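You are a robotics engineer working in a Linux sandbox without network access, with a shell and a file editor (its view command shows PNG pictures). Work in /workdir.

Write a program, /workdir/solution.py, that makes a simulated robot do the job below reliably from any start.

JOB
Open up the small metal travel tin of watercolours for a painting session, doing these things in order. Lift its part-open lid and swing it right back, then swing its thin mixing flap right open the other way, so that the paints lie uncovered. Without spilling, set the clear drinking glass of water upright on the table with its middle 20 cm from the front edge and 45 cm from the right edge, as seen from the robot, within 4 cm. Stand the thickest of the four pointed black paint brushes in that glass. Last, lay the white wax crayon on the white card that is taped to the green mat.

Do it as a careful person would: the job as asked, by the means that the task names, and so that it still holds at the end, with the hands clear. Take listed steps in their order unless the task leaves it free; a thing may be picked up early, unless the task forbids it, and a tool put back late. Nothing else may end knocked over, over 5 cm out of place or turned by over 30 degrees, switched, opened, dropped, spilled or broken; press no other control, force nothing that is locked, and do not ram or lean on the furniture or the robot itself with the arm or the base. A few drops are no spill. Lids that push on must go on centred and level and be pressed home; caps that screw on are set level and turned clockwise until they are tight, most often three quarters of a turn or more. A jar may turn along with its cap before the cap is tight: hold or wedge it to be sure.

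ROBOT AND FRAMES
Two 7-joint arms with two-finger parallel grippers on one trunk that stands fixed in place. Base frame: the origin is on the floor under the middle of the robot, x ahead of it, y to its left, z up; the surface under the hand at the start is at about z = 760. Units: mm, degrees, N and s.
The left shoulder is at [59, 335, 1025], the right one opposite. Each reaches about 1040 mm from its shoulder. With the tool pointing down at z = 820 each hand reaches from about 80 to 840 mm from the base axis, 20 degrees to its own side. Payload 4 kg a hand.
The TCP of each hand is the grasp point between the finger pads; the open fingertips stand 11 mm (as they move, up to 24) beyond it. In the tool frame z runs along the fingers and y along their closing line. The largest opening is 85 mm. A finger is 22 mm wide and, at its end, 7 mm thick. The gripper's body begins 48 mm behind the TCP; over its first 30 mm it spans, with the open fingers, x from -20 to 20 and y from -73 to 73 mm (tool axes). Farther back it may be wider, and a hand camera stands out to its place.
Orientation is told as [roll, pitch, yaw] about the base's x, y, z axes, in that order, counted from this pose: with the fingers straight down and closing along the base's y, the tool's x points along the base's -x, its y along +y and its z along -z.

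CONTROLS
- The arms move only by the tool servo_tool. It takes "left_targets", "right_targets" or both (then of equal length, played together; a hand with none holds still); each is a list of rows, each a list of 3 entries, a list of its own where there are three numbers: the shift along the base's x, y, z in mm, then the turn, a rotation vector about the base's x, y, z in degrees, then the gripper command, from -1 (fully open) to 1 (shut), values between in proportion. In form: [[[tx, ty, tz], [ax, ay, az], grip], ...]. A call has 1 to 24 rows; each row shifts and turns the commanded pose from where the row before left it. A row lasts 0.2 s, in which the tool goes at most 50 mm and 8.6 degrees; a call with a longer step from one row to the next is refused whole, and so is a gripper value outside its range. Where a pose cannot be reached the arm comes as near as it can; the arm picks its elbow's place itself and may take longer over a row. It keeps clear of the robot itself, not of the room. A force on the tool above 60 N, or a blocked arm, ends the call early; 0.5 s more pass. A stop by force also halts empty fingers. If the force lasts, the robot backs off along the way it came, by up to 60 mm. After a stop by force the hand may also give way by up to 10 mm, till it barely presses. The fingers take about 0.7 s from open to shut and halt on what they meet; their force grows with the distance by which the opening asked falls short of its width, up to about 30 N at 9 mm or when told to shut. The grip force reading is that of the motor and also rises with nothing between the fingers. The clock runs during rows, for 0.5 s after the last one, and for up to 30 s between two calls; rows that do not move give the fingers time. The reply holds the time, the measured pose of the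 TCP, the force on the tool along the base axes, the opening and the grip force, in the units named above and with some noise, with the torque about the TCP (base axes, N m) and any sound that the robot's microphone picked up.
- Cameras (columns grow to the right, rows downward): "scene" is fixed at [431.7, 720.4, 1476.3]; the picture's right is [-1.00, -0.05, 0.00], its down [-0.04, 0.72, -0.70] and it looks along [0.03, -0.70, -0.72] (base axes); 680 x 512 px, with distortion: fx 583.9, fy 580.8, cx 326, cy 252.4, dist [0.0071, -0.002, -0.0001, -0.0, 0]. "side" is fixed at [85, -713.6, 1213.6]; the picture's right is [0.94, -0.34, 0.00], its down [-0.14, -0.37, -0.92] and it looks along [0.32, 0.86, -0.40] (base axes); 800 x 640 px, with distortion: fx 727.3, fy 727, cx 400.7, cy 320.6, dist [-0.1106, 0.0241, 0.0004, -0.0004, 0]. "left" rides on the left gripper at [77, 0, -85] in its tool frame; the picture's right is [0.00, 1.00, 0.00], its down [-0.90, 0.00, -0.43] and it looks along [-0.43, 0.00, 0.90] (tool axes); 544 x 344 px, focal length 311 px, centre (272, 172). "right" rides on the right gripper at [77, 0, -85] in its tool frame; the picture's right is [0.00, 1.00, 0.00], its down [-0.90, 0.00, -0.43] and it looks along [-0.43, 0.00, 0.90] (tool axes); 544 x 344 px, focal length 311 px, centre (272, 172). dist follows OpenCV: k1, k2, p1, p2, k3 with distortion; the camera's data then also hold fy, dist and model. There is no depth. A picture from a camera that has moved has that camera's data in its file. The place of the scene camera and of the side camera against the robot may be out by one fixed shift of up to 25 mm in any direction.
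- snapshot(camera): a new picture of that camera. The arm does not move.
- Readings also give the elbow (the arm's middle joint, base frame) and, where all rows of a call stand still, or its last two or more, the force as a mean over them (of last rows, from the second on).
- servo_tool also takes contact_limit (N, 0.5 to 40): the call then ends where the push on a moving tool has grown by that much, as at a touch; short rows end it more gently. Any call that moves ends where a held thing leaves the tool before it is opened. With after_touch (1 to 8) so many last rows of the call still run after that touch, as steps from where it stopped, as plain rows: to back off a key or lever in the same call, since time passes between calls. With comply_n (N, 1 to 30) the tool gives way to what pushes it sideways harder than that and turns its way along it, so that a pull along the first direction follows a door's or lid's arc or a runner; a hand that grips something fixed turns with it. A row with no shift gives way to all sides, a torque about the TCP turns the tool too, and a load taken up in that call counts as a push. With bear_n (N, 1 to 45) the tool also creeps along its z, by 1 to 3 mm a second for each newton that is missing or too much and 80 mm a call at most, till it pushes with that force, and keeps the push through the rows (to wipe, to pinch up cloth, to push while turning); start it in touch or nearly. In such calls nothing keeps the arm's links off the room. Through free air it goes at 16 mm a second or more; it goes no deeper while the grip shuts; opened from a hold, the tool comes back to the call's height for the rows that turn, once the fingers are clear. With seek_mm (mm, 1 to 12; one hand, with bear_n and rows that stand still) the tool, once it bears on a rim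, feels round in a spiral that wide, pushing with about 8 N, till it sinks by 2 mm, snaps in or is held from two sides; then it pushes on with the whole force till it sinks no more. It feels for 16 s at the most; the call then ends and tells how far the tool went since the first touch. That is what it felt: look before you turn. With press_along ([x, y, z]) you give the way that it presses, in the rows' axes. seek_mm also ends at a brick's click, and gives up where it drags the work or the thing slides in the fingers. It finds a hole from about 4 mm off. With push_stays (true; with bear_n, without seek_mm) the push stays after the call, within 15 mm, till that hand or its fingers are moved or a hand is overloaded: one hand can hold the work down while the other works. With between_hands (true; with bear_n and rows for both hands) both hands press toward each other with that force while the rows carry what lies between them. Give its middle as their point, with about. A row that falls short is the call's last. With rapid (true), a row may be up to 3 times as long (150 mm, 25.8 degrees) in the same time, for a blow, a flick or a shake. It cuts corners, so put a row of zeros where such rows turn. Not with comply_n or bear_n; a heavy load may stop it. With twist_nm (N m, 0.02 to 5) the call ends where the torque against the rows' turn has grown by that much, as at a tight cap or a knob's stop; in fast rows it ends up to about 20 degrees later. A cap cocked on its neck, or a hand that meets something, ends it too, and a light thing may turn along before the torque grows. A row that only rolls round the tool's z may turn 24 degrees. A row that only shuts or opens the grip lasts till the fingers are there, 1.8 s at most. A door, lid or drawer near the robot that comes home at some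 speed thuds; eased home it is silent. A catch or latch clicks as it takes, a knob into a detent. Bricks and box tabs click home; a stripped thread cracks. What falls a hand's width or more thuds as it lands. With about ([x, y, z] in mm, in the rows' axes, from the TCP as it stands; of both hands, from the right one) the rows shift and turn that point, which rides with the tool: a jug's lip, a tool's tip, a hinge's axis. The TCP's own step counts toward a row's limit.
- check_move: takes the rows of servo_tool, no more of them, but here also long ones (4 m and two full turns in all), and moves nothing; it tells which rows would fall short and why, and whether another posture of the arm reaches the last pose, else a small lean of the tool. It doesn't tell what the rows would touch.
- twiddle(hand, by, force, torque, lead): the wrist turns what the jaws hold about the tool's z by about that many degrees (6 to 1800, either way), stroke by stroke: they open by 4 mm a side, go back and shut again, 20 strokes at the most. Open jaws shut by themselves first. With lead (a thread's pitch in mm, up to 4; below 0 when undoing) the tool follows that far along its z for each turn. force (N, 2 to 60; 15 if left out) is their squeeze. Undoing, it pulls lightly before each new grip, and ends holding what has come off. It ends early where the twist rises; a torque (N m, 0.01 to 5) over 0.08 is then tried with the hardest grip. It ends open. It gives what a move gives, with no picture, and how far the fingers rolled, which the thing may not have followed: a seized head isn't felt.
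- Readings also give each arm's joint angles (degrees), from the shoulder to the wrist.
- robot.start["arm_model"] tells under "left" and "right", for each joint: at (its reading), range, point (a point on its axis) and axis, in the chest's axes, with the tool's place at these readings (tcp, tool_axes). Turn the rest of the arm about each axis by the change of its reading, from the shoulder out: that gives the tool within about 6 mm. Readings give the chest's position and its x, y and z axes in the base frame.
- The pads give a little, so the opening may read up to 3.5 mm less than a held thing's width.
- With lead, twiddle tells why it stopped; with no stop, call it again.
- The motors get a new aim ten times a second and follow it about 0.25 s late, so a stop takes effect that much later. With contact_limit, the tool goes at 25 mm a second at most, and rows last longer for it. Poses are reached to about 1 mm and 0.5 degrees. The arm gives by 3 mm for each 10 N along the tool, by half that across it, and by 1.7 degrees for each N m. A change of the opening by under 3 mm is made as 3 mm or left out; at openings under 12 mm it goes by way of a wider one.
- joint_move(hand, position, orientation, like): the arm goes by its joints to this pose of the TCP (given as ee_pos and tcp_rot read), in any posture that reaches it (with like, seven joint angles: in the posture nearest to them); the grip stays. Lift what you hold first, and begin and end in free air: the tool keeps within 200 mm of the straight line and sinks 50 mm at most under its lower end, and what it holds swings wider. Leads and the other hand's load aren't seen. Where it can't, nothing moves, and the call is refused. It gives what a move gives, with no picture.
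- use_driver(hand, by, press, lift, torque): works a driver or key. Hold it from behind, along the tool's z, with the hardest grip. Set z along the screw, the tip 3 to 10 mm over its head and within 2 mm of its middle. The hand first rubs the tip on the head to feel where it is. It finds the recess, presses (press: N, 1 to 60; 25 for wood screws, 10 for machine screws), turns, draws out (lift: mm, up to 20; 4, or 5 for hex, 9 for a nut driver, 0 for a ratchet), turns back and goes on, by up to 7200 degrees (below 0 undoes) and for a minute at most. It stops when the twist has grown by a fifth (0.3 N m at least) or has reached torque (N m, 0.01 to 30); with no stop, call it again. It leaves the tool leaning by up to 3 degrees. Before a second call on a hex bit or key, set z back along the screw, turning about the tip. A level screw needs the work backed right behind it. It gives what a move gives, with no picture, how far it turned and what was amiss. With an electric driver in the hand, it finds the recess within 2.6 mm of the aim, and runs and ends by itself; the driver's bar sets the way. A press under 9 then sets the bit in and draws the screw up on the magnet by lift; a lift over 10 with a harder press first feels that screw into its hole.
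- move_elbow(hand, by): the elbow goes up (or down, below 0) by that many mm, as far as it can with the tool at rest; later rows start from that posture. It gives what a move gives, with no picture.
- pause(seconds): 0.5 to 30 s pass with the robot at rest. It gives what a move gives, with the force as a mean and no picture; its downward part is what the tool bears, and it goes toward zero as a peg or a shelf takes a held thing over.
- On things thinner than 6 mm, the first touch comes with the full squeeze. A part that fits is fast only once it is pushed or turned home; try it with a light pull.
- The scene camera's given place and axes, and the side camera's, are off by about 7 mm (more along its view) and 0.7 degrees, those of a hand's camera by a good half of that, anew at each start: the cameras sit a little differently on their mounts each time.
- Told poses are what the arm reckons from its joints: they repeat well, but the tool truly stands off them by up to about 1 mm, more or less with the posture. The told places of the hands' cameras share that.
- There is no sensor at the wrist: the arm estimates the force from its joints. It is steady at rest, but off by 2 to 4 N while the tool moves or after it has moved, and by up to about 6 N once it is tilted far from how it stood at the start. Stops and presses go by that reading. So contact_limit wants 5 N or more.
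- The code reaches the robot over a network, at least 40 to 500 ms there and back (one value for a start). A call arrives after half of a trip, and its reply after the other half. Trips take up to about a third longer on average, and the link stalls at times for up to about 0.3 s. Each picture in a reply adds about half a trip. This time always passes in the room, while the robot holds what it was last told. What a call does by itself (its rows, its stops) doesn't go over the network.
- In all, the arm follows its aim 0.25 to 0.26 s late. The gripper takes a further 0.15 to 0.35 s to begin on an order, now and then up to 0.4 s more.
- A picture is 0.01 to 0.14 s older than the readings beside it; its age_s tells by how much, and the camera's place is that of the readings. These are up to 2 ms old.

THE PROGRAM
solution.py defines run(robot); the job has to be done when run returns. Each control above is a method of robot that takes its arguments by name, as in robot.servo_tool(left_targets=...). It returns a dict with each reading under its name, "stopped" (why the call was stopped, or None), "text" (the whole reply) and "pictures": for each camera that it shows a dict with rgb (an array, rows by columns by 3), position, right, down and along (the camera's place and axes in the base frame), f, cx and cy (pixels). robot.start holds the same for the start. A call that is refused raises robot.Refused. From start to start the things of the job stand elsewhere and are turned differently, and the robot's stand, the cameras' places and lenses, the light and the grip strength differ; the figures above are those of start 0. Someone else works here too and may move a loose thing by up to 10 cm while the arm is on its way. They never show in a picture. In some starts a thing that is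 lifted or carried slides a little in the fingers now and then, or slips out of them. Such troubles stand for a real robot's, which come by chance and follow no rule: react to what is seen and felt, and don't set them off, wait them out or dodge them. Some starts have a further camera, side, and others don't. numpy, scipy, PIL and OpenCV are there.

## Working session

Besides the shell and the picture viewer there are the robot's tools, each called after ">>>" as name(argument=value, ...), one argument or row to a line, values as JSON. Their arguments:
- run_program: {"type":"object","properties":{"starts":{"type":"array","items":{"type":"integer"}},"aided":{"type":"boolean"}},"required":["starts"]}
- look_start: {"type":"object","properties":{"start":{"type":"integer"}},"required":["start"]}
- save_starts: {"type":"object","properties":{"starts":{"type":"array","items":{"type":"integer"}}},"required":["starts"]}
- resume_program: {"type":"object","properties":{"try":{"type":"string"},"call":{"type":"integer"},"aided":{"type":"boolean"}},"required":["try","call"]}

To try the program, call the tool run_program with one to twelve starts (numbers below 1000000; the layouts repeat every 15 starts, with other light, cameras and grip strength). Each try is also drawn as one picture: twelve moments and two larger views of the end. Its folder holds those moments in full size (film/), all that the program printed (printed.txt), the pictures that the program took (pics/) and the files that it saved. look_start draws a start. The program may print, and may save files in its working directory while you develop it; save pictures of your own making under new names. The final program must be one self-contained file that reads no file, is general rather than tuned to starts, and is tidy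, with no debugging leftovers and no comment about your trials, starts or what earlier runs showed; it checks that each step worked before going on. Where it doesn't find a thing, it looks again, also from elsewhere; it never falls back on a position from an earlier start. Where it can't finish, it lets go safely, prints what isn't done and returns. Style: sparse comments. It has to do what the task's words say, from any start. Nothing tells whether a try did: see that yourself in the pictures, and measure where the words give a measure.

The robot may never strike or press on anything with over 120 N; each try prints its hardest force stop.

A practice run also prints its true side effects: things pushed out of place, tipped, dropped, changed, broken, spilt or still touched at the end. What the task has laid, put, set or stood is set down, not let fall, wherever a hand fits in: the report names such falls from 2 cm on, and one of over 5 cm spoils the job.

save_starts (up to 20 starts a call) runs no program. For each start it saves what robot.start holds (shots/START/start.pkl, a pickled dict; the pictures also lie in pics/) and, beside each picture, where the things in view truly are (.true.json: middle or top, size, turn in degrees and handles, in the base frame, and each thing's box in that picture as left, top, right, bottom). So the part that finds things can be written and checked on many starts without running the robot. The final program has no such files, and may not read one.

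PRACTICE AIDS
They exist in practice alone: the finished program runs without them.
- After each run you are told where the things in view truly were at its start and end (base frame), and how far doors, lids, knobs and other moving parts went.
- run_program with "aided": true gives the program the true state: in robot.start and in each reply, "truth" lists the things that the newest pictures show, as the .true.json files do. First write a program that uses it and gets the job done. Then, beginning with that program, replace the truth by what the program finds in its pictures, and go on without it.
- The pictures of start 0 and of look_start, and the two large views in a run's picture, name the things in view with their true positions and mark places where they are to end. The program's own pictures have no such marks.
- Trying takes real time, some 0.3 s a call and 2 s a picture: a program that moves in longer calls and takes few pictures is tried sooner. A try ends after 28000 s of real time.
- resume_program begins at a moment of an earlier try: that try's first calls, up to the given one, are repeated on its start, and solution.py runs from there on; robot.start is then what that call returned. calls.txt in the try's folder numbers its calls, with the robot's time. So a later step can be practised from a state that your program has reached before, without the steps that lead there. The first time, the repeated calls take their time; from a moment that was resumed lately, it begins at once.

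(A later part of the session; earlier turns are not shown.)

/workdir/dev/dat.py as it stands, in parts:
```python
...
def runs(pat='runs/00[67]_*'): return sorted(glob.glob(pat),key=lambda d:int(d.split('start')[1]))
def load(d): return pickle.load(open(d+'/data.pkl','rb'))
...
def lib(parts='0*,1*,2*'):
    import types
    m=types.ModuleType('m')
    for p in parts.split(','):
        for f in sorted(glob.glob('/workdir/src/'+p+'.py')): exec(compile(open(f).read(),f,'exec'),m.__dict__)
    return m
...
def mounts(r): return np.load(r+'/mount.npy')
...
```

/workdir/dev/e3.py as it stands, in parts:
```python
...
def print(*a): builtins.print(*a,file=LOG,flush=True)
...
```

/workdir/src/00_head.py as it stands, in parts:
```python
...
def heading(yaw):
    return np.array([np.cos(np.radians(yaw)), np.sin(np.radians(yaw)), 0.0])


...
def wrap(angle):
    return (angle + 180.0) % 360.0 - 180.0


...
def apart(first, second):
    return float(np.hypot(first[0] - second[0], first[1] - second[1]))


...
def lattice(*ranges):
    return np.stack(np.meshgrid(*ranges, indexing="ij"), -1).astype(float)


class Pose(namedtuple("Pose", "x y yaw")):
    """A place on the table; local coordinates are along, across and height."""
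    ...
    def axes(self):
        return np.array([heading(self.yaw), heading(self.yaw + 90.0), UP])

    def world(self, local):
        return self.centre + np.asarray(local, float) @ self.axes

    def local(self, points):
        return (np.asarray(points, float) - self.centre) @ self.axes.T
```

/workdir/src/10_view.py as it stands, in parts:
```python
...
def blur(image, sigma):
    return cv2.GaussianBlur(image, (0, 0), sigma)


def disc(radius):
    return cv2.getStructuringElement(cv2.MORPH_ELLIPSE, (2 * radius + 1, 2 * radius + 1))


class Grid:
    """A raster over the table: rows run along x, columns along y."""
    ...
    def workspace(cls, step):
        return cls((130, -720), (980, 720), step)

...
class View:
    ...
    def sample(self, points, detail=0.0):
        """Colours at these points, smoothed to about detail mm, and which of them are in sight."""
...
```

View /workdir/v/a.png

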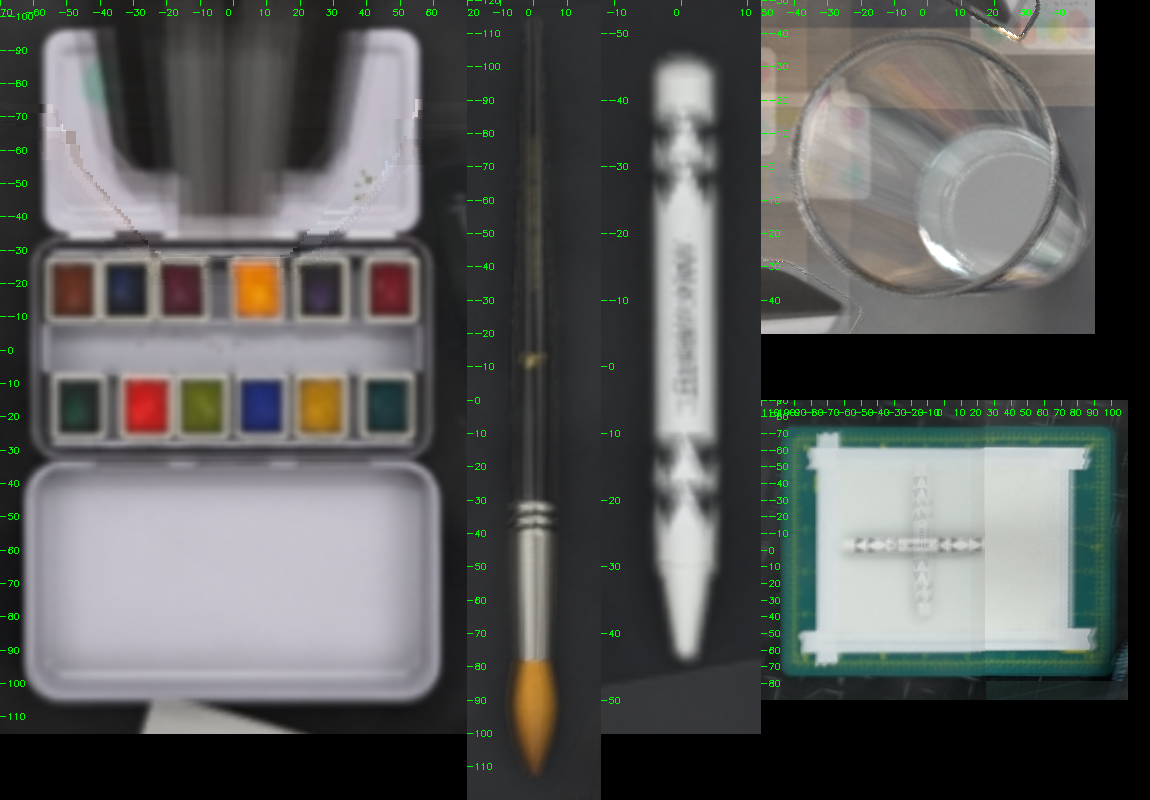

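```bash
cd /workdir; cat > src/20_detect.py <<'E'


# ---------------------------------------------------------------- what the things look like

GLASS_RADIUS, GLASS_RIM, GLASS_HEIGHT, GLASS_FLOOR = 40.0, 38.5, 92.0, 12.0
CARD_SIZE, CARD_HEIGHT = (140.0, 108.0), 4.0

# Tin frame: x from the flap's hinge to the lid's. A leaf's side is the sign of its hinge's x.
Leaf = namedtuple("Leaf", "name side length half_width depth")
LID, FLAP = Leaf("lid", 1, 71.0, 61.0, 5.0), Leaf("flap", -1, 62.0, 56.0, 0.0)
HINGE_OFFSET, HINGE_HEIGHT, PAINT_HEIGHT = 34.0, 13.0, 10.0
PANS = [((-18, -47), (104, 53, 37)), ((-18, -31), (46, 50, 73)), ((-18, -14.5), (85, 44, 54)),
        ((-18, 7.5), (233, 143, 7)), ((-18, 27), (59, 48, 71)), ((-18, 48), (120, 38, 46)),
        ((17, -45), (42, 68, 56)), ((17, -25), (215, 41, 39)), ((17, -8.5), (96, 103, 30)),
        ((17, 9.5), (38, 50, 121)), ((17, 27.5), (183, 129, 19)), ((17, 47), (34, 60, 65))]
WARM_PANS = [PANS[3][0], PANS[7][0]]


def chroma(colours):
    red, green, blue = np.moveaxis(np.asarray(colours, np.float32), -1, 0)
    return np.stack([red - green, (red + green) / 2 - blue], -1)


def peaks(grid, response, count, floor):
    tops = np.argwhere((response >= cv2.dilate(response, disc(4))) & (response > floor))
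    order = np.argsort(-response[tuple(tops.T)])[:count]
    return [grid.points[i, j] for i, j in tops[order]]


def spots(view, height, weights, count):
    """Small patches that stand out from their surroundings in this mix of red, green and blue."""
    grid = Grid.workspace(2.0)
    colours, seen = view.sample(grid.points + height * UP, grid.step)
    mix = colours @ np.array(weights, np.float32)
    return peaks(grid, (blur(mix, 1.6) - blur(mix, 5.0)) * seen, count, 6.0)


def laid_out(poses, local):
    poses = np.asarray(poses, float).reshape((-1, 3) + (1,) * (local.ndim - 1))
    cos, sin = np.cos(np.radians(poses[:, 2])), np.sin(np.radians(poses[:, 2]))
    x = poses[:, 0] + cos * local[..., 0] - sin * local[..., 1]
    y = poses[:, 1] + sin * local[..., 0] + cos * local[..., 1]
    return np.stack([x, y, np.broadcast_to(TABLE + local[..., 2], x.shape)], -1)


class Pattern:
    """A thing that is found by scoring poses against a picture."""

    def refine(self, view, pose, steps=(4.0, 2.0, 1.0, 0.4)):
        moves = lattice(*[(0, -1, 1)] * 3).reshape(-1, 3)
        pose = Pose(*pose)
        for step in steps:
            for _ in range(8):
                pivot = pose.world([self.pivot, 0, 0])
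                trials = [(*(pivot[:2] + move[:2] - self.pivot * heading(pose.yaw + move[2])[:2]), pose.yaw + move[2])
                          for move in moves * step]
                scores = self.score(view, trials)
                pose = Pose(*trials[scores.argmax()])
                if scores.argmax() == 0:
                    break
        return float(scores.max()), pose

    def search(self, view):
        """Likely poses in one picture as (score, pose), the best first."""
        starts = []
        for spot, anchors in self.clues(view):
            trials = [(*(spot[:2] - np.array(anchor) @ Pose(0, 0, yaw).axes[:2, :2]), yaw)
                      for anchor in anchors for yaw in range(0, 360, 5)]
            scores = self.score(view, trials)
            starts.append((scores.max(), trials[scores.argmax()]))
        return sorted((self.refine(view, pose) for _, pose in sorted(starts, reverse=True)[:6]), reverse=True)


class Paints(Pattern):
    name, pivot, sure = "tin", 0.0, 0.75

    def __init__(self):
        self.local = lattice(np.arange(-30, 31, 2.5), np.arange(-60, 61, 2.5), [PAINT_HEIGHT])[:, :, 0]
        tint = sum(np.clip(((7.5, 6.0) - np.abs(self.local[..., :2] - place)) / 3 + 0.5, 0, 1).prod(-1)[..., None]
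                   * chroma(colour) for place, colour in PANS)
        self.tint = tint - tint.mean((0, 1))

    def clues(self, view):
        return [(spot, WARM_PANS) for spot in spots(view, PAINT_HEIGHT, (1, 0, -1), 24)]

    def score(self, view, poses):
        colours, seen = view.sample(laid_out(poses, self.local), 2.5)
        tint = chroma(colours) * seen[..., None]
        tint -= tint.mean((1, 2), keepdims=True)
        power = (tint ** 2).mean((1, 2, 3)) + 2.0
        return (tint * self.tint).mean((1, 2, 3)) / np.sqrt(power * (self.tint ** 2).mean())


class Stick(Pattern):
    """A thin round thing lying down; x runs toward its point."""

    def __init__(self, name, outline, stripes, split, clues, sure):
        self.name, self.marks, self.sure = name, clues, sure
        self.ends = outline[0][0], outline[-1][0]
        self.radius = max(radius for _, radius in outline)
        self.pivot = split
        along, across = np.arange(self.ends[0] - 8, self.ends[1] + 9, 2.0), np.arange(-12, 13, 2.0)
        self.local = lattice(along, across, [self.radius])[:, :, 0]
        radii = np.interp(along, *np.transpose(outline), left=-9, right=-9)
        self.cover = np.clip((radii[:, None] - np.abs(across)) / 4 + 0.5, 0, 1)[..., None].astype(np.float32)
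        starts, colours = zip(*stripes)
        body = np.array(colours, np.float32)[np.searchsorted(starts, along, "right") - 1]
        self.body = self.cover * blur(body[:, None, :], 0.7)
        self.parts = [along < split, along >= split]
        self.blend = np.linspace(0, 1, len(across), dtype=np.float32)[:, None]

    def line(self, pose, height=0.0):
        return pose.world(lattice(np.linspace(*self.ends, 16), [0], [height])[:, 0, 0])

    def clues(self, view):
        return [(spot, [(x, 0) for x in anchors]) for weights, anchors in self.marks
                for spot in spots(view, self.radius, weights, 30)]

    def score(self, view, poses):
        """The share of the contrast to the ground on both sides that the thing explains, in its worse part."""
        colours, seen = view.sample(laid_out(poses, self.local), 3.0)
        ground = colours[:, :, :1] * (1 - self.blend) + colours[:, :, -1:] * self.blend
        seen = seen.all(2)
        body = self.body * seen[..., None, None]
        rest = colours - (1 - self.cover) * ground
        gain = np.clip((rest * body).sum((1, 2, 3)) / ((body ** 2).sum((1, 2, 3)) + 1), 0.45, 1.5)
        misfit = ((rest - gain[:, None, None, None] * body) ** 2).mean((2, 3)) * seen
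        contrast = ((colours - ground) ** 2).mean((2, 3)) * seen
        shares = [(contrast - misfit)[:, part].mean(1) / (contrast[:, part].mean(1) + 10.0)
                  * np.minimum(1.0, 2.0 * seen[:, part].mean(1)) for part in self.parts]
        return 0.75 * np.min(shares, 0) + 0.25 * np.max(shares, 0)


WAX, PRINT = (210, 210, 205), (135, 135, 132)
TIN = Paints()
BRUSH = Stick("brush", [(-113, 1.7), (-30, 5.4), (30, 5.5), (78, 4.6), (91, 6.0), (100, 4.5), (112, 0.5)],
              [(-200, (48, 48, 49)), (30, (115, 112, 105)), (39, (150, 147, 139)), (78, (180, 122, 44)),
               (100, (150, 100, 45))],
              split=78, clues=[((1, 0, -1), [89])], sure=0.5)
CRAYON = Stick("crayon", [(-45, 4.2), (30, 4.2), (44, 1.5)],
               [(-200, WAX), (-38, PRINT), (-26, WAX), (10, PRINT), (22, WAX)],
               split=-8, clues=[((0.3, 0.4, 0.3), [-20, -8, 4, 28]), ((-0.3, -0.4, -0.3), [-32, 16])], sure=0.6)


def leaf_point(tin, leaf, angle, radius, across=0.0):
    angle = np.radians(angle)
    return tin.world(np.stack(np.broadcast_arrays(leaf.side * (HINGE_OFFSET - radius * np.cos(angle)), across,
                                                  HINGE_HEIGHT + radius * np.sin(angle)), -1))


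def leaf_scores(views, tin, leaf):
    angles = np.arange(40.0, 181.0, 1.0)[:, None]
    across = np.linspace(-1, 1, 16) * (leaf.half_width - 7)
    radii = np.linspace(0.3, 0.9, 8) * leaf.length
    edges = [leaf_point(tin, leaf, angles, leaf.length, across)]
    edges += [leaf_point(tin, leaf, angles, radii, side * leaf.half_width) for side in (-1, 1)]
    total = 0.0
    for edge in edges:
        strength, count = 0.0, 2.0
        for view in views:
            sight = edge - view.position
            normal = np.cross(sight, edge[:, -1:] - edge[:, :1])
            size = np.maximum(1.5, 1.5 * np.linalg.norm(sight, axis=-1, keepdims=True) / view.focal)
            normal *= size / np.linalg.norm(normal, axis=-1, keepdims=True)
            (first, seen), (second, _) = view.sample(edge + normal), view.sample(edge - normal)
            step = np.abs(np.log((first.mean(-1) + 15) / (second.mean(-1) + 15)))
            strength = strength + (np.minimum(step, 0.6) * seen).sum(1)
            count = count + seen.sum(1)
        total = total + np.sqrt(strength / count)
    return angles[:, 0], total


def rim_scores(view, grid):
    """How much of a circle like the glass's rim runs round each place, and how much of it is in sight."""
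    colours, seen = view.sample(grid.points + (GLASS_HEIGHT - 1) * UP, grid.step)
    shade = blur(np.log(colours.mean(-1) + 15.0), 0.7)
    slope = np.gradient(shade)
    slope = slope[0] + 1j * slope[1]
    lines = slope ** 2 / (np.abs(slope) ** 2 + 0.02 ** 2) * seen
    half = int(45 / grid.step)
    offsets = lattice(*[np.arange(-half, half + 1) * grid.step] * 2) @ [1, 1j]
    ring = np.exp(-0.5 * ((np.abs(offsets) - GLASS_RIM) / 1.3) ** 2)
    ring /= ring.sum()
    radial = ring * np.exp(2j * np.angle(offsets))

    def gather(image, kernel):
        return cv2.filter2D(image.astype(np.float32), -1, kernel.astype(np.float32), borderType=cv2.BORDER_CONSTANT)

    solid = (colours.max(-1) > 130) | (np.abs(chroma(colours)).max(-1) > 25)
    solid = cv2.dilate(cv2.erode(solid.astype(np.uint8), disc(round(2 / grid.step))), disc(round(6 / grid.step)))
    clear = np.clip((0.9 - gather(solid * seen, ring) / (gather(seen, ring) + 0.01)) / 0.3, 0, 1)
    return (gather(lines.real, radial.real) + gather(lines.imag, radial.imag)) * clear, gather(seen, ring)
E
cat > dev/t_det.py <<'E'
from dat import *
import sys,time,collections
m=lib()
which=sys.argv[1]
pat,name,tags={'tin':(m.TIN,None,'A B C D tin_hi tin_lo tin_lid tin_open'),'brush':(m.BRUSH,'thick paint brush','A B C D brush1000 brush900 crayon_laid'),'crayon':(m.CRAYON,'white wax crayon','A B C D crayon1020 crayon900 crayon810 crayon786 crayon_laid tin_open brush_top')}[which]
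T=collections.defaultdict(list);F=[];t0=time.time();n=0
for r in runs():
    for d in load(r):
        if d['tag'] not in tags.split(): continue
        v=view(m,d,mounts(r));K=d['truth'];n+=1
        tp=m.Pose(*K[name]['centre'][:2],K[name]['yaw']) if name else m.Pose(*(np.array(K['watercolour tin lid']['pivot'])-34*m.heading(-11))[:2],-11)
        vis=v.sample(m.laid_out([tp],pat.local))[1].mean()
        res=pat.search(v)
        good=[(s,p) for s,p in res if m.apart(p,tp)<22];bad=[(s,p) for s,p in res if m.apart(p,tp)>=22]
        if good: s,p=good[0];T[d['tag']].append((s,*tp.local(p.centre)[:2],m.wrap(p.yaw-tp.yaw),vis))
        elif vis>.8: print('MISS',r,d['tag'],d['cam'],round(vis,2),pat.refine(v,tp)[0])
        if bad: F.append((round(bad[0][0],2),r[-7:],d['tag'],d['cam'],np.round(bad[0][1]).tolist(),round(m.apart(bad[0][1],tp))))
for t,a in T.items():
    a=np.array(a);print(t,len(a),'score',np.sort(a[:,0])[[0,min(1,len(a)-1),len(a)//2,-1]],'mean',a[:,1:4].mean(0),'max',abs(a[:,1:4]).max(0),'vis of worst',a[a[:,0].argmin(),4].round(2))
for f in sorted(F,reverse=True)[:8]: print(f)
print((time.time()-t0)/n)
E
for w in tin brush crayon; do python3 dev/t_det.py $w; done
```

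```text
MISS runs/006_start3 tin_lo right 0.8 0.24974947756785476
MISS runs/007_start6 tin_hi right 0.81 0.23165688676021653
MISS runs/007_start6 tin_lo right 0.8 0.22353303478821748
MISS runs/007_start9 tin_hi right 0.8 0.21888949578735056
MISS runs/007_start10 tin_hi right 0.82 0.216170482995231
MISS runs/007_start13 tin_hi right 0.82 0.2589438555130535
MISS runs/007_start14 tin_hi right 0.83 0.21993331188358975
MISS runs/007_start14 tin_lo right 0.8 0.21324899440624703
D 22 score [0.55 0.57 0.69 0.9 ] mean [-0.44 -0.02  1.98] max [ 3.44 19.65 59.2 ] vis of worst 1.0
tin_hi 2 score [0.43 0.45 0.45 0.45] mean [-6.48 -0.09 58.3 ] max [  6.52  20.11 170.6 ] vis of worst 0.85
tin_open 11 score [0.89 0.92 0.95 0.97] mean [-0.07 -0.99 -0.42] max [1.01 2.19 0.6 ] vis of worst 0.9
tin_lid 10 score [0.5  0.51 0.56 0.62] mean [ 1.68 -0.48 -2.48] max [3.54 2.09 5.4 ] vis of worst 0.26
(0.76, 'start10', 'A', 'right', [328.0, -446.0, -1.0], 513)
(0.75, 'start14', 'A', 'right', [377.0, -395.0, 358.0], 512)
(0.75, '_start9', 'A', 'right', [327.0, -396.0, -2.0], 513)
(0.75, '_start6', 'A', 'right', [329.0, -396.0, -2.0], 511)
(0.75, '_start4', 'A', 'right', [426.0, -396.0, 358.0], 513)
(0.74, 'start12', 'A', 'right', [328.0, -394.0, 358.0], 510)
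(0.74, '_start9', 'C', 'right', [335.0, -395.0, 358.0], 507)
(0.74, '_start1', 'A', 'right', [425.0, -346.0, -2.0], 514)
0.729602600588943
MISS runs/007_start5 B right 0.81 0.2087809294462204
A 17 score [0.52 0.76 0.86 0.93] mean [-0.21 -0.07 -0.02] max [3.09 3.39 2.  ] vis of worst 0.37
B 7 score [0.59 0.68 0.81 0.9 ] mean [ 1.49  0.49 -0.09] max [3.48 6.   1.8 ] vis of worst 0.5
D 2 score [0.7  0.79 0.79 0.79] mean [-0.09 -3.    0.  ] max [1.89 4.81 0.6 ] vis of worst 0.6
brush1000 11 score [0.72 0.73 0.89 0.92] mean [-0.1  -0.55  0.24] max [1.85 3.36 0.6 ] vis of worst 1.0
brush900 11 score [0.7  0.8  0.89 0.93] mean [-0.72 -0.77  0.4 ] max [2.54 3.66 1.4 ] vis of worst 1.0
C 13 score [0.45 0.61 0.77 0.92] mean [ 0.11 -0.36  0.48] max [3.5  8.82 5.  ] vis of worst 0.33
crayon_laid 1 score [0.81 0.81 0.81 0.81] mean [ 6.61  2.24 -1.  ] max [6.61 2.24 1.  ] vis of worst 0.77
(0.79, '_start6', 'D', 'left', [749.0, 526.0, 353.0], 638)
(0.75, '_start3', 'crayon_laid', 'left', [558.0, 378.0, 3.0], 239)
(0.74, 'start14', 'D', 'left', [689.0, 434.0, -0.0], 524)
(0.74, '_start8', 'D', 'left', [690.0, 484.0, 0.0], 484)
(0.74, '_start1', 'D', 'left', [738.0, 484.0, -0.0], 324)
(0.72, '_start9', 'D', 'left', [641.0, 433.0, -0.0], 301)
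(0.72, '_start4', 'D', 'left', [744.0, 434.0, -0.0], 662)
(0.71, 'start14', 'B', 'left', [687.0, 434.0, 0.0], 523)
0.7787141484662521
MISS runs/007_start1 crayon_laid left 1.0 0.5431724935770035
MISS runs/007_start4 crayon_laid left 1.0 0.4462752118706703
MISS runs/007_start5 crayon_laid left 1.0 0.381877101957798
MISS runs/007_start6 crayon_laid left 0.85 0.38502997905015945
MISS runs/007_start8 crayon_laid left 0.81 0.3856249824166298
MISS runs/007_start10 crayon_laid left 0.81 0.39184436947107315
MISS runs/007_start12 crayon_laid left 0.84 0.36238715052604675
MISS runs/007_start13 crayon_laid left 0.85 0.4100554659962654
MISS runs/007_start14 crayon_laid left 0.87 0.451289102435112
A 11 score [0.93 0.93 0.94 0.96] mean [0.22 0.46 0.31] max [3.4 1.6 1. ] vis of worst 1.0
B 10 score [0.9  0.91 0.94 0.96] mean [0.44 0.8  0.2 ] max [4.6  3.01 0.6 ] vis of worst 1.0
C 10 score [0.9  0.93 0.95 0.96] mean [0.41 0.86 0.14] max [4.   2.83 0.6 ] vis of worst 1.0
crayon1020 11 score [0.95 0.95 0.96 0.96] mean [0.04 0.65 0.15] max [1.96 1.55 0.4 ] vis of worst 1.0
crayon900 11 score [0.95 0.95 0.96 0.97] mean [-0.22  0.6   0.25] max [2.22 1.44 0.6 ] vis of worst 1.0
crayon810 11 score [0.85 0.89 0.93 0.95] mean [-0.75  0.47  0.15] max [3.49 1.13 1.  ] vis of worst 1.0
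crayon786 11 score [0.87 0.88 0.92 0.95] mean [-1.12  0.46  0.18] max [4.79 1.49 0.6 ] vis of worst 0.99
D 4 score [0.84 0.9  0.93 0.96] mean [0.54 0.78 0.25] max [2.   2.04 1.  ] vis of worst 0.67
brush_top 1 score [0.96 0.96 0.96 0.96] mean [-0.01 -0.63  0.4 ] max [0.01 0.63 0.4 ] vis of worst 1.0
crayon_laid 1 score [0.97 0.97 0.97 0.97] mean [-1.26  2.77  0.  ] max [1.26 2.77 0.  ] vis of worst 1.0
(0.93, 'start14', 'A', 'left', [822.0, 530.0, 352.0], 474)
(0.93, '_start8', 'A', 'left', [821.0, 582.0, 352.0], 360)
(0.93, '_start5', 'A', 'left', [839.0, 485.0, 352.0], 500)
(0.91, '_start1', 'A', 'left', [831.0, 586.0, 352.0], 594)
(0.89, '_start4', 'A', 'left', [837.0, 537.0, 172.0], 542)
(0.88, '_start1', 'D', 'right', [537.0, 161.0, 255.0], 119)
(0.86, 'start12', 'B', 'left', [600.0, 432.0, -0.0], 214)
(0.86, '_start3', 'B', 'left', [852.0, 475.0, 172.0], 433)
1.3981103998242002
```

```bash
cd /workdir && ls -la . src dev runs shots | head -120 && cat src/00_head.py src/10_view.py
```

```text
.:
total 52
drwxr-xr-x  9 agent agent 4096 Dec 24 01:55 .
drwxr-xr-x 22 root  root  4096 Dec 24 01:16 ..
drwxr-xr-x  2 agent agent 4096 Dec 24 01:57 dev
-rw-r--r--  1 agent agent  610 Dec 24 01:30 mont.py
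drwxr-xr-x  2 agent agent 4096 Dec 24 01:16 pics
drwxr-xr-x 19 agent agent 4096 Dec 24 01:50 runs
drwxr-xr-x 22 agent agent 4096 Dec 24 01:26 shots
-rw-r--r--  1 agent agent 7990 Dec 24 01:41 solution.py
drwxr-xr-x  2 agent agent 4096 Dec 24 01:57 src
drwxr-xr-x  3 agent agent 4096 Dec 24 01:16 start0
-rw-r--r--  1 agent agent  899 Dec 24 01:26 tab.py
drwxr-xr-x  2 agent agent 4096 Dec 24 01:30 v

dev:
total 56
drwxr-xr-x 2 agent agent 4096 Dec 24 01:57 .
drwxr-xr-x 9 agent agent 4096 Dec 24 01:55 ..
-rw-r--r-- 1 agent agent 2100 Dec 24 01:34 base0.py
-rw-r--r-- 1 agent agent 1426 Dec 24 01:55 dat.py
-rw-r--r-- 1 agent agent 1553 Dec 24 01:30 e1.py
-rw-r--r-- 1 agent agent 3273 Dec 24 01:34 e2.py
-rw-r--r-- 1 agent agent 5890 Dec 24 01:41 e3.py
-rw-r--r-- 1 agent agent 1545 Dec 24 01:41 kin.py
-rw-r--r-- 1 agent agent  485 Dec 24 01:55 t_cal.py
-rw-r--r-- 1 agent agent 1034 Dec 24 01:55 t_cal2.py
-rw-r--r-- 1 agent agent 1490 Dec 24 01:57 t_det.py
-rw-r--r-- 1 agent agent  827 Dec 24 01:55 t_ov.py
-rw-r--r-- 1 agent agent 1875 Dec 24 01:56 t_tpl.py

runs:
total 76
drwxr-xr-x 19 agent agent 4096 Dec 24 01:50 .
drwxr-xr-x  9 agent agent 4096 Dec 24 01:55 ..
drwxr-xr-x  4 agent agent 4096 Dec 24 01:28 002_start0
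drwxr-xr-x  4 agent agent 4096 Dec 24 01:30 003_start0
drwxr-xr-x  4 agent agent 4096 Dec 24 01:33 004_start0
drwxr-xr-x  4 agent agent 4096 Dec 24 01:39 005_start0
drwxr-xr-x  4 agent agent 4096 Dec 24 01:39 005_start1
drwxr-xr-x  4 agent agent 4096 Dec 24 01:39 005_start2
drwxr-xr-x  4 agent agent 4096 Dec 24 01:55 006_start3
drwxr-xr-x  4 agent agent 4096 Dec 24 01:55 007_start1
drwxr-xr-x  4 agent agent 4096 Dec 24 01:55 007_start10
drwxr-xr-x  4 agent agent 4096 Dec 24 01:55 007_start12
drwxr-xr-x  4 agent agent 4096 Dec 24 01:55 007_start13
drwxr-xr-x  4 agent agent 4096 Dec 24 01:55 007_start14
drwxr-xr-x  4 agent agent 4096 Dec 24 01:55 007_start4
drwxr-xr-x  4 agent agent 4096 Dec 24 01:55 007_start5
drwxr-xr-x  4 agent agent 4096 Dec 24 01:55 007_start6
drwxr-xr-x  4 agent agent 4096 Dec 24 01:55 007_start8
drwxr-xr-x  4 agent agent 4096 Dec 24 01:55 007_start9

shots:
total 88
drwxr-xr-x 22 agent agent 4096 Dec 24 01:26 .
drwxr-xr-x  9 agent agent 4096 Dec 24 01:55 ..
drwxr-xr-x  3 agent agent 4096 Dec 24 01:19 0
drwxr-xr-x  3 agent agent 4096 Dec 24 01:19 1
drwxr-xr-x  3 agent agent 4096 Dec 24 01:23 10
drwxr-xr-x  3 agent agent 4096 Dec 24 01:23 11
drwxr-xr-x  3 agent agent 4096 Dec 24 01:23 12
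drwxr-xr-x  3 agent agent 4096 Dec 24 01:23 13
drwxr-xr-x  3 agent agent 4096 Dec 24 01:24 14
drwxr-xr-x  3 agent agent 4096 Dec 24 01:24 15
drwxr-xr-x  3 agent agent 4096 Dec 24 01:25 16
drwxr-xr-x  3 agent agent 4096 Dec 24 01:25 17
drwxr-xr-x  3 agent agent 4096 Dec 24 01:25 18
drwxr-xr-x  3 agent agent 4096 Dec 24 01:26 19
drwxr-xr-x  3 agent agent 4096 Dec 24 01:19 2
drwxr-xr-x  3 agent agent 4096 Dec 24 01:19 3
drwxr-xr-x  3 agent agent 4096 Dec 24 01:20 4
drwxr-xr-x  3 agent agent 4096 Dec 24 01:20 5
drwxr-xr-x  3 agent agent 4096 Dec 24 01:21 6
drwxr-xr-x  3 agent agent 4096 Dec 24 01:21 7
drwxr-xr-x  3 agent agent 4096 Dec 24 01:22 8
drwxr-xr-x  3 agent agent 4096 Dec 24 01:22 9

src:
total 32
drwxr-xr-x 2 agent agent 4096 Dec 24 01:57 .
drwxr-xr-x 9 agent agent 4096 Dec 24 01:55 ..
-rw-r--r-- 1 agent agent 1966 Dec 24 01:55 00_head.py
-rw-r--r-- 1 agent agent 6976 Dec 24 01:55 10_view.py
-rw-r--r-- 1 agent agent 9781 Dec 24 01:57 20_detect.py
"""Set up a watercolour session: open the tin, place the glass, stand the brush in it, lay the crayon on the card."""
from collections import namedtuple
from itertools import combinations, product

import cv2
import numpy as np
from scipy.optimize import least_squares, minimize
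from scipy.spatial.transform import Rotation

UP = np.array([0.0, 0.0, 1.0])
FLAT = np.array([1.0, 1.0, 0.0])
FINGERS_DOWN = np.diag([-1.0, 1.0, -1.0])
TABLE = 760.0


def turn(vector):
    return Rotation.from_rotvec(vector, degrees=True).as_matrix()


def turn_between(first, second):
    return Rotation.from_matrix(second @ first.T).as_rotvec(degrees=True)


def tool_axes(yaw, pitch=0.0, roll=0.0):
    return Rotation.from_euler("xyz", [roll, pitch, yaw], degrees=True).as_matrix() @ FINGERS_DOWN


def heading(yaw):
    return np.array([np.cos(np.radians(yaw)), np.sin(np.radians(yaw)), 0.0])


def bearing(vector):
    return float(np.degrees(np.arctan2(vector[1], vector[0])))


def wrap(angle):
    return (angle + 180.0) % 360.0 - 180.0


def above(point, height):
    return np.array([point[0], point[1], TABLE + height])


def apart(first, second):
    return float(np.hypot(first[0] - second[0], first[1] - second[1]))


def finger_reach(opening):
    """How far the fingertips stand beyond the TCP."""
    return float(np.sqrt(57.1 ** 2 - (opening / 2 - 4.9) ** 2) - 32.0)


def lattice(*ranges):
    return np.stack(np.meshgrid(*ranges, indexing="ij"), -1).astype(float)


class Pose(namedtuple("Pose", "x y yaw")):
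    """A place on the table; local coordinates are along, across and height."""

    @property
    def centre(self):
        return above(self, 0.0)

    @property
    def axes(self):
        return np.array([heading(self.yaw), heading(self.yaw + 90.0), UP])

    def world(self, local):
        return self.centre + np.asarray(local, float) @ self.axes

    def local(self, points):
        return (np.asarray(points, float) - self.centre) @ self.axes.T


# ---------------------------------------------------------------- pictures

def blur(image, sigma):
    return cv2.GaussianBlur(image, (0, 0), sigma)


def disc(radius):
    return cv2.getStructuringElement(cv2.MORPH_ELLIPSE, (2 * radius + 1, 2 * radius + 1))


class Grid:
    """A raster over the table: rows run along x, columns along y."""

    def __init__(self, low, high, step):
        self.low, self.step = np.array(low[:2], float), step
        self.points = lattice(np.arange(low[0], high[0], step), np.arange(low[1], high[1], step), [TABLE])[:, :, 0]

    @classmethod
    def around(cls, centre, radius, step):
        return cls(np.subtract(centre[:2], radius), np.add(centre[:2], radius), step)

    @classmethod
    def workspace(cls, step):
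        return cls((130, -720), (980, 720), step)

    def read(self, image, points):
        index = np.rint((np.asarray(points)[..., :2] - self.low) / self.step).astype(int)
        index = np.clip(index, 0, np.array(image.shape[:2]) - 1)
        return image[index[..., 0], index[..., 1]]


class View:
    """A hand camera's picture; mount corrects the camera's told place (shift and turn in its own axes)."""

    def __init__(self, picture, position, axes, opening, mount=None):
        self.rgb = np.asarray(picture["rgb"], np.float32)
        self.focal = picture["f"]
        self.middle = np.array([picture["cx"], picture["cy"]]) - 0.5
        self.told = np.array(picture["position"], float), np.column_stack(
            [picture["right"], picture["down"], picture["along"]])
        self.tool = position, axes, opening
        self.remount(mount)

    def placed(self, mount):
        position, axes = self.told
        return position + axes @ mount[:3], axes @ turn(mount[3:])

    def remount(self, mount):
        self.position, self.axes = self.placed(np.zeros(6) if mount is None else mount)
        position, axes, opening = self.tool
        gap, tip = opening / 2, finger_reach(opening)
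        hidden = np.zeros(self.rgb.shape[:2], np.uint8)
        parts = [(11, [(gap, tip), (gap + 8, tip), (gap + 15, tip - 18), (gap + 16, tip - 40), (gap, tip - 40)]),
                 (19, [(gap + 1, tip - 37), (gap + 18, tip - 36), (gap + 30, tip - 41), (gap + 44, tip - 62),
                       (gap / 2, tip - 70)])]
        for side, (width, outline) in product((-1, 1), parts):
            corners = np.array([(x, side * y, z) for x in (-width, width) for y, z in outline])
            pixels = self.project(position + corners @ axes.T)
            cv2.fillConvexPoly(hidden, cv2.convexHull(pixels.astype(np.int32)), 1)
        self.free = 1 - cv2.dilate(hidden, disc(24 if mount is None else 5))
        self.free[[0, -1], :] = self.free[:, [0, -1]] = 0

    def project(self, points):
        local = (np.asarray(points, float) - self.position) @ self.axes
        return self.middle + self.focal * local[..., :2] / np.maximum(local[..., 2:], 1.0)

    def on_table(self, pixels, mount):
        position, axes = self.placed(mount)
        rays = np.column_stack([(pixels - self.middle) / self.focal, np.ones(len(pixels))]) @ axes.T
        return (position + rays * (TABLE - position[2]) / rays[:, 2:])[:, :2]

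    def sample(self, points, detail=0.0):
        """Colours at these points, smoothed to about detail mm, and which of them are in sight."""
        points = np.asarray(points, float)
        pixels = np.clip(self.project(points), -9, 9999).astype(np.float32)
        flat = pixels.reshape(len(pixels), -1, 2)
        sigma = 0.4 * detail * self.focal / max(self.position[2] - points[..., 2].mean(), 60.0)
        image = blur(self.rgb, sigma) if sigma > 0.5 else self.rgb
        colours = cv2.remap(image, flat, None, cv2.INTER_LINEAR, borderMode=cv2.BORDER_REPLICATE)
        seen = cv2.remap(self.free, flat, None, cv2.INTER_NEAREST)
        return colours.reshape(points.shape), seen.reshape(points.shape[:-1]) > 0


def table_matches(views, search):
    """Pixel pairs at which two views show the same patch of the table."""
    grid, half = Grid.workspace(1.5), 14
    textures, usable = [], []
    for view in views:
        colours, seen = view.sample(grid.points, grid.step)
        shade = np.log(colours.mean(-1) + 15.0)
        textures.append(blur(shade, 1.0) - blur(shade, 6.0))
        usable.append(cv2.erode(seen.astype(np.uint8), np.ones((2 * half + 5,) * 2, np.uint8)) > 0)
    wide = half + search
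    spots = list(product(*(range(wide, size - wide, 20) for size in grid.points.shape[:2])))
    matches = []
    for a, b in combinations(range(len(views)), 2):
        pairs = []
        for i, j in spots:
            if not (usable[a][i, j] and usable[b][i, j]):
                continue
            score = cv2.matchTemplate(textures[b][i - wide:i + wide + 1, j - wide:j + wide + 1],
                                      textures[a][i - half:i + half + 1, j - half:j + half + 1],
                                      cv2.TM_CCOEFF_NORMED)
            r, c = np.unravel_index(score.argmax(), score.shape)
            if score[r, c] < 0.65 or not (0 < r < 2 * search and 0 < c < 2 * search):
                continue
            slope = np.array([score[r + 1, c] - score[r - 1, c], score[r, c + 1] - score[r, c - 1]]) / 2
            mixed = (score[r + 1, c + 1] + score[r - 1, c - 1] - score[r + 1, c - 1] - score[r - 1, c + 1]) / 4
            bend = np.array([[score[r + 1, c] + score[r - 1, c] - 2 * score[r, c], mixed],
                             [mixed, score[r, c + 1] + score[r, c - 1] - 2 * score[r, c]]])
            if np.linalg.eigvalsh(bend).max() > -0.025:
                continue
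            shift = (np.array([r, c]) - search - np.linalg.solve(bend, slope)) * grid.step
            pairs.append((grid.points[i, j], grid.points[i, j] + [*shift, 0.0]))
        if len(pairs) >= 5:
            pairs = np.array(pairs)
            matches.append((a, b, views[a].project(pairs[:, 0]), views[b].project(pairs[:, 1])))
    return matches


def calibrate(views, cameras):
    """Find how both hand cameras sit on their mounts, so that all views agree on the table's pattern."""
    mounts = np.zeros((2, 6))
    spread = np.tile([4.0, 4.0, 4.0, 0.5, 0.5, 0.5], 2)

    def misfit(flat, matches):
        trial = flat.reshape(2, 6)
        gaps = [views[a].on_table(first, trial[cameras[a]]) - views[b].on_table(second, trial[cameras[b]])
                for a, b, first, second in matches]
        return np.concatenate([gap.ravel() for gap in gaps] + [flat / spread])

    for search, scales in ((18, (5.0, 1.5)), (4, (0.7,))):
        matches = table_matches(views, search)
        for scale in scales:
            fit = least_squares(misfit, mounts.ravel(), loss="cauchy", f_scale=scale, x_scale=spread,
                                args=(matches,))
            mounts = fit.x.reshape(2, 6)
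        for view, camera in zip(views, cameras):
            view.remount(mounts[camera])
    return mounts, int(np.sum(np.abs(fit.fun) < 1.5)) // 2
```

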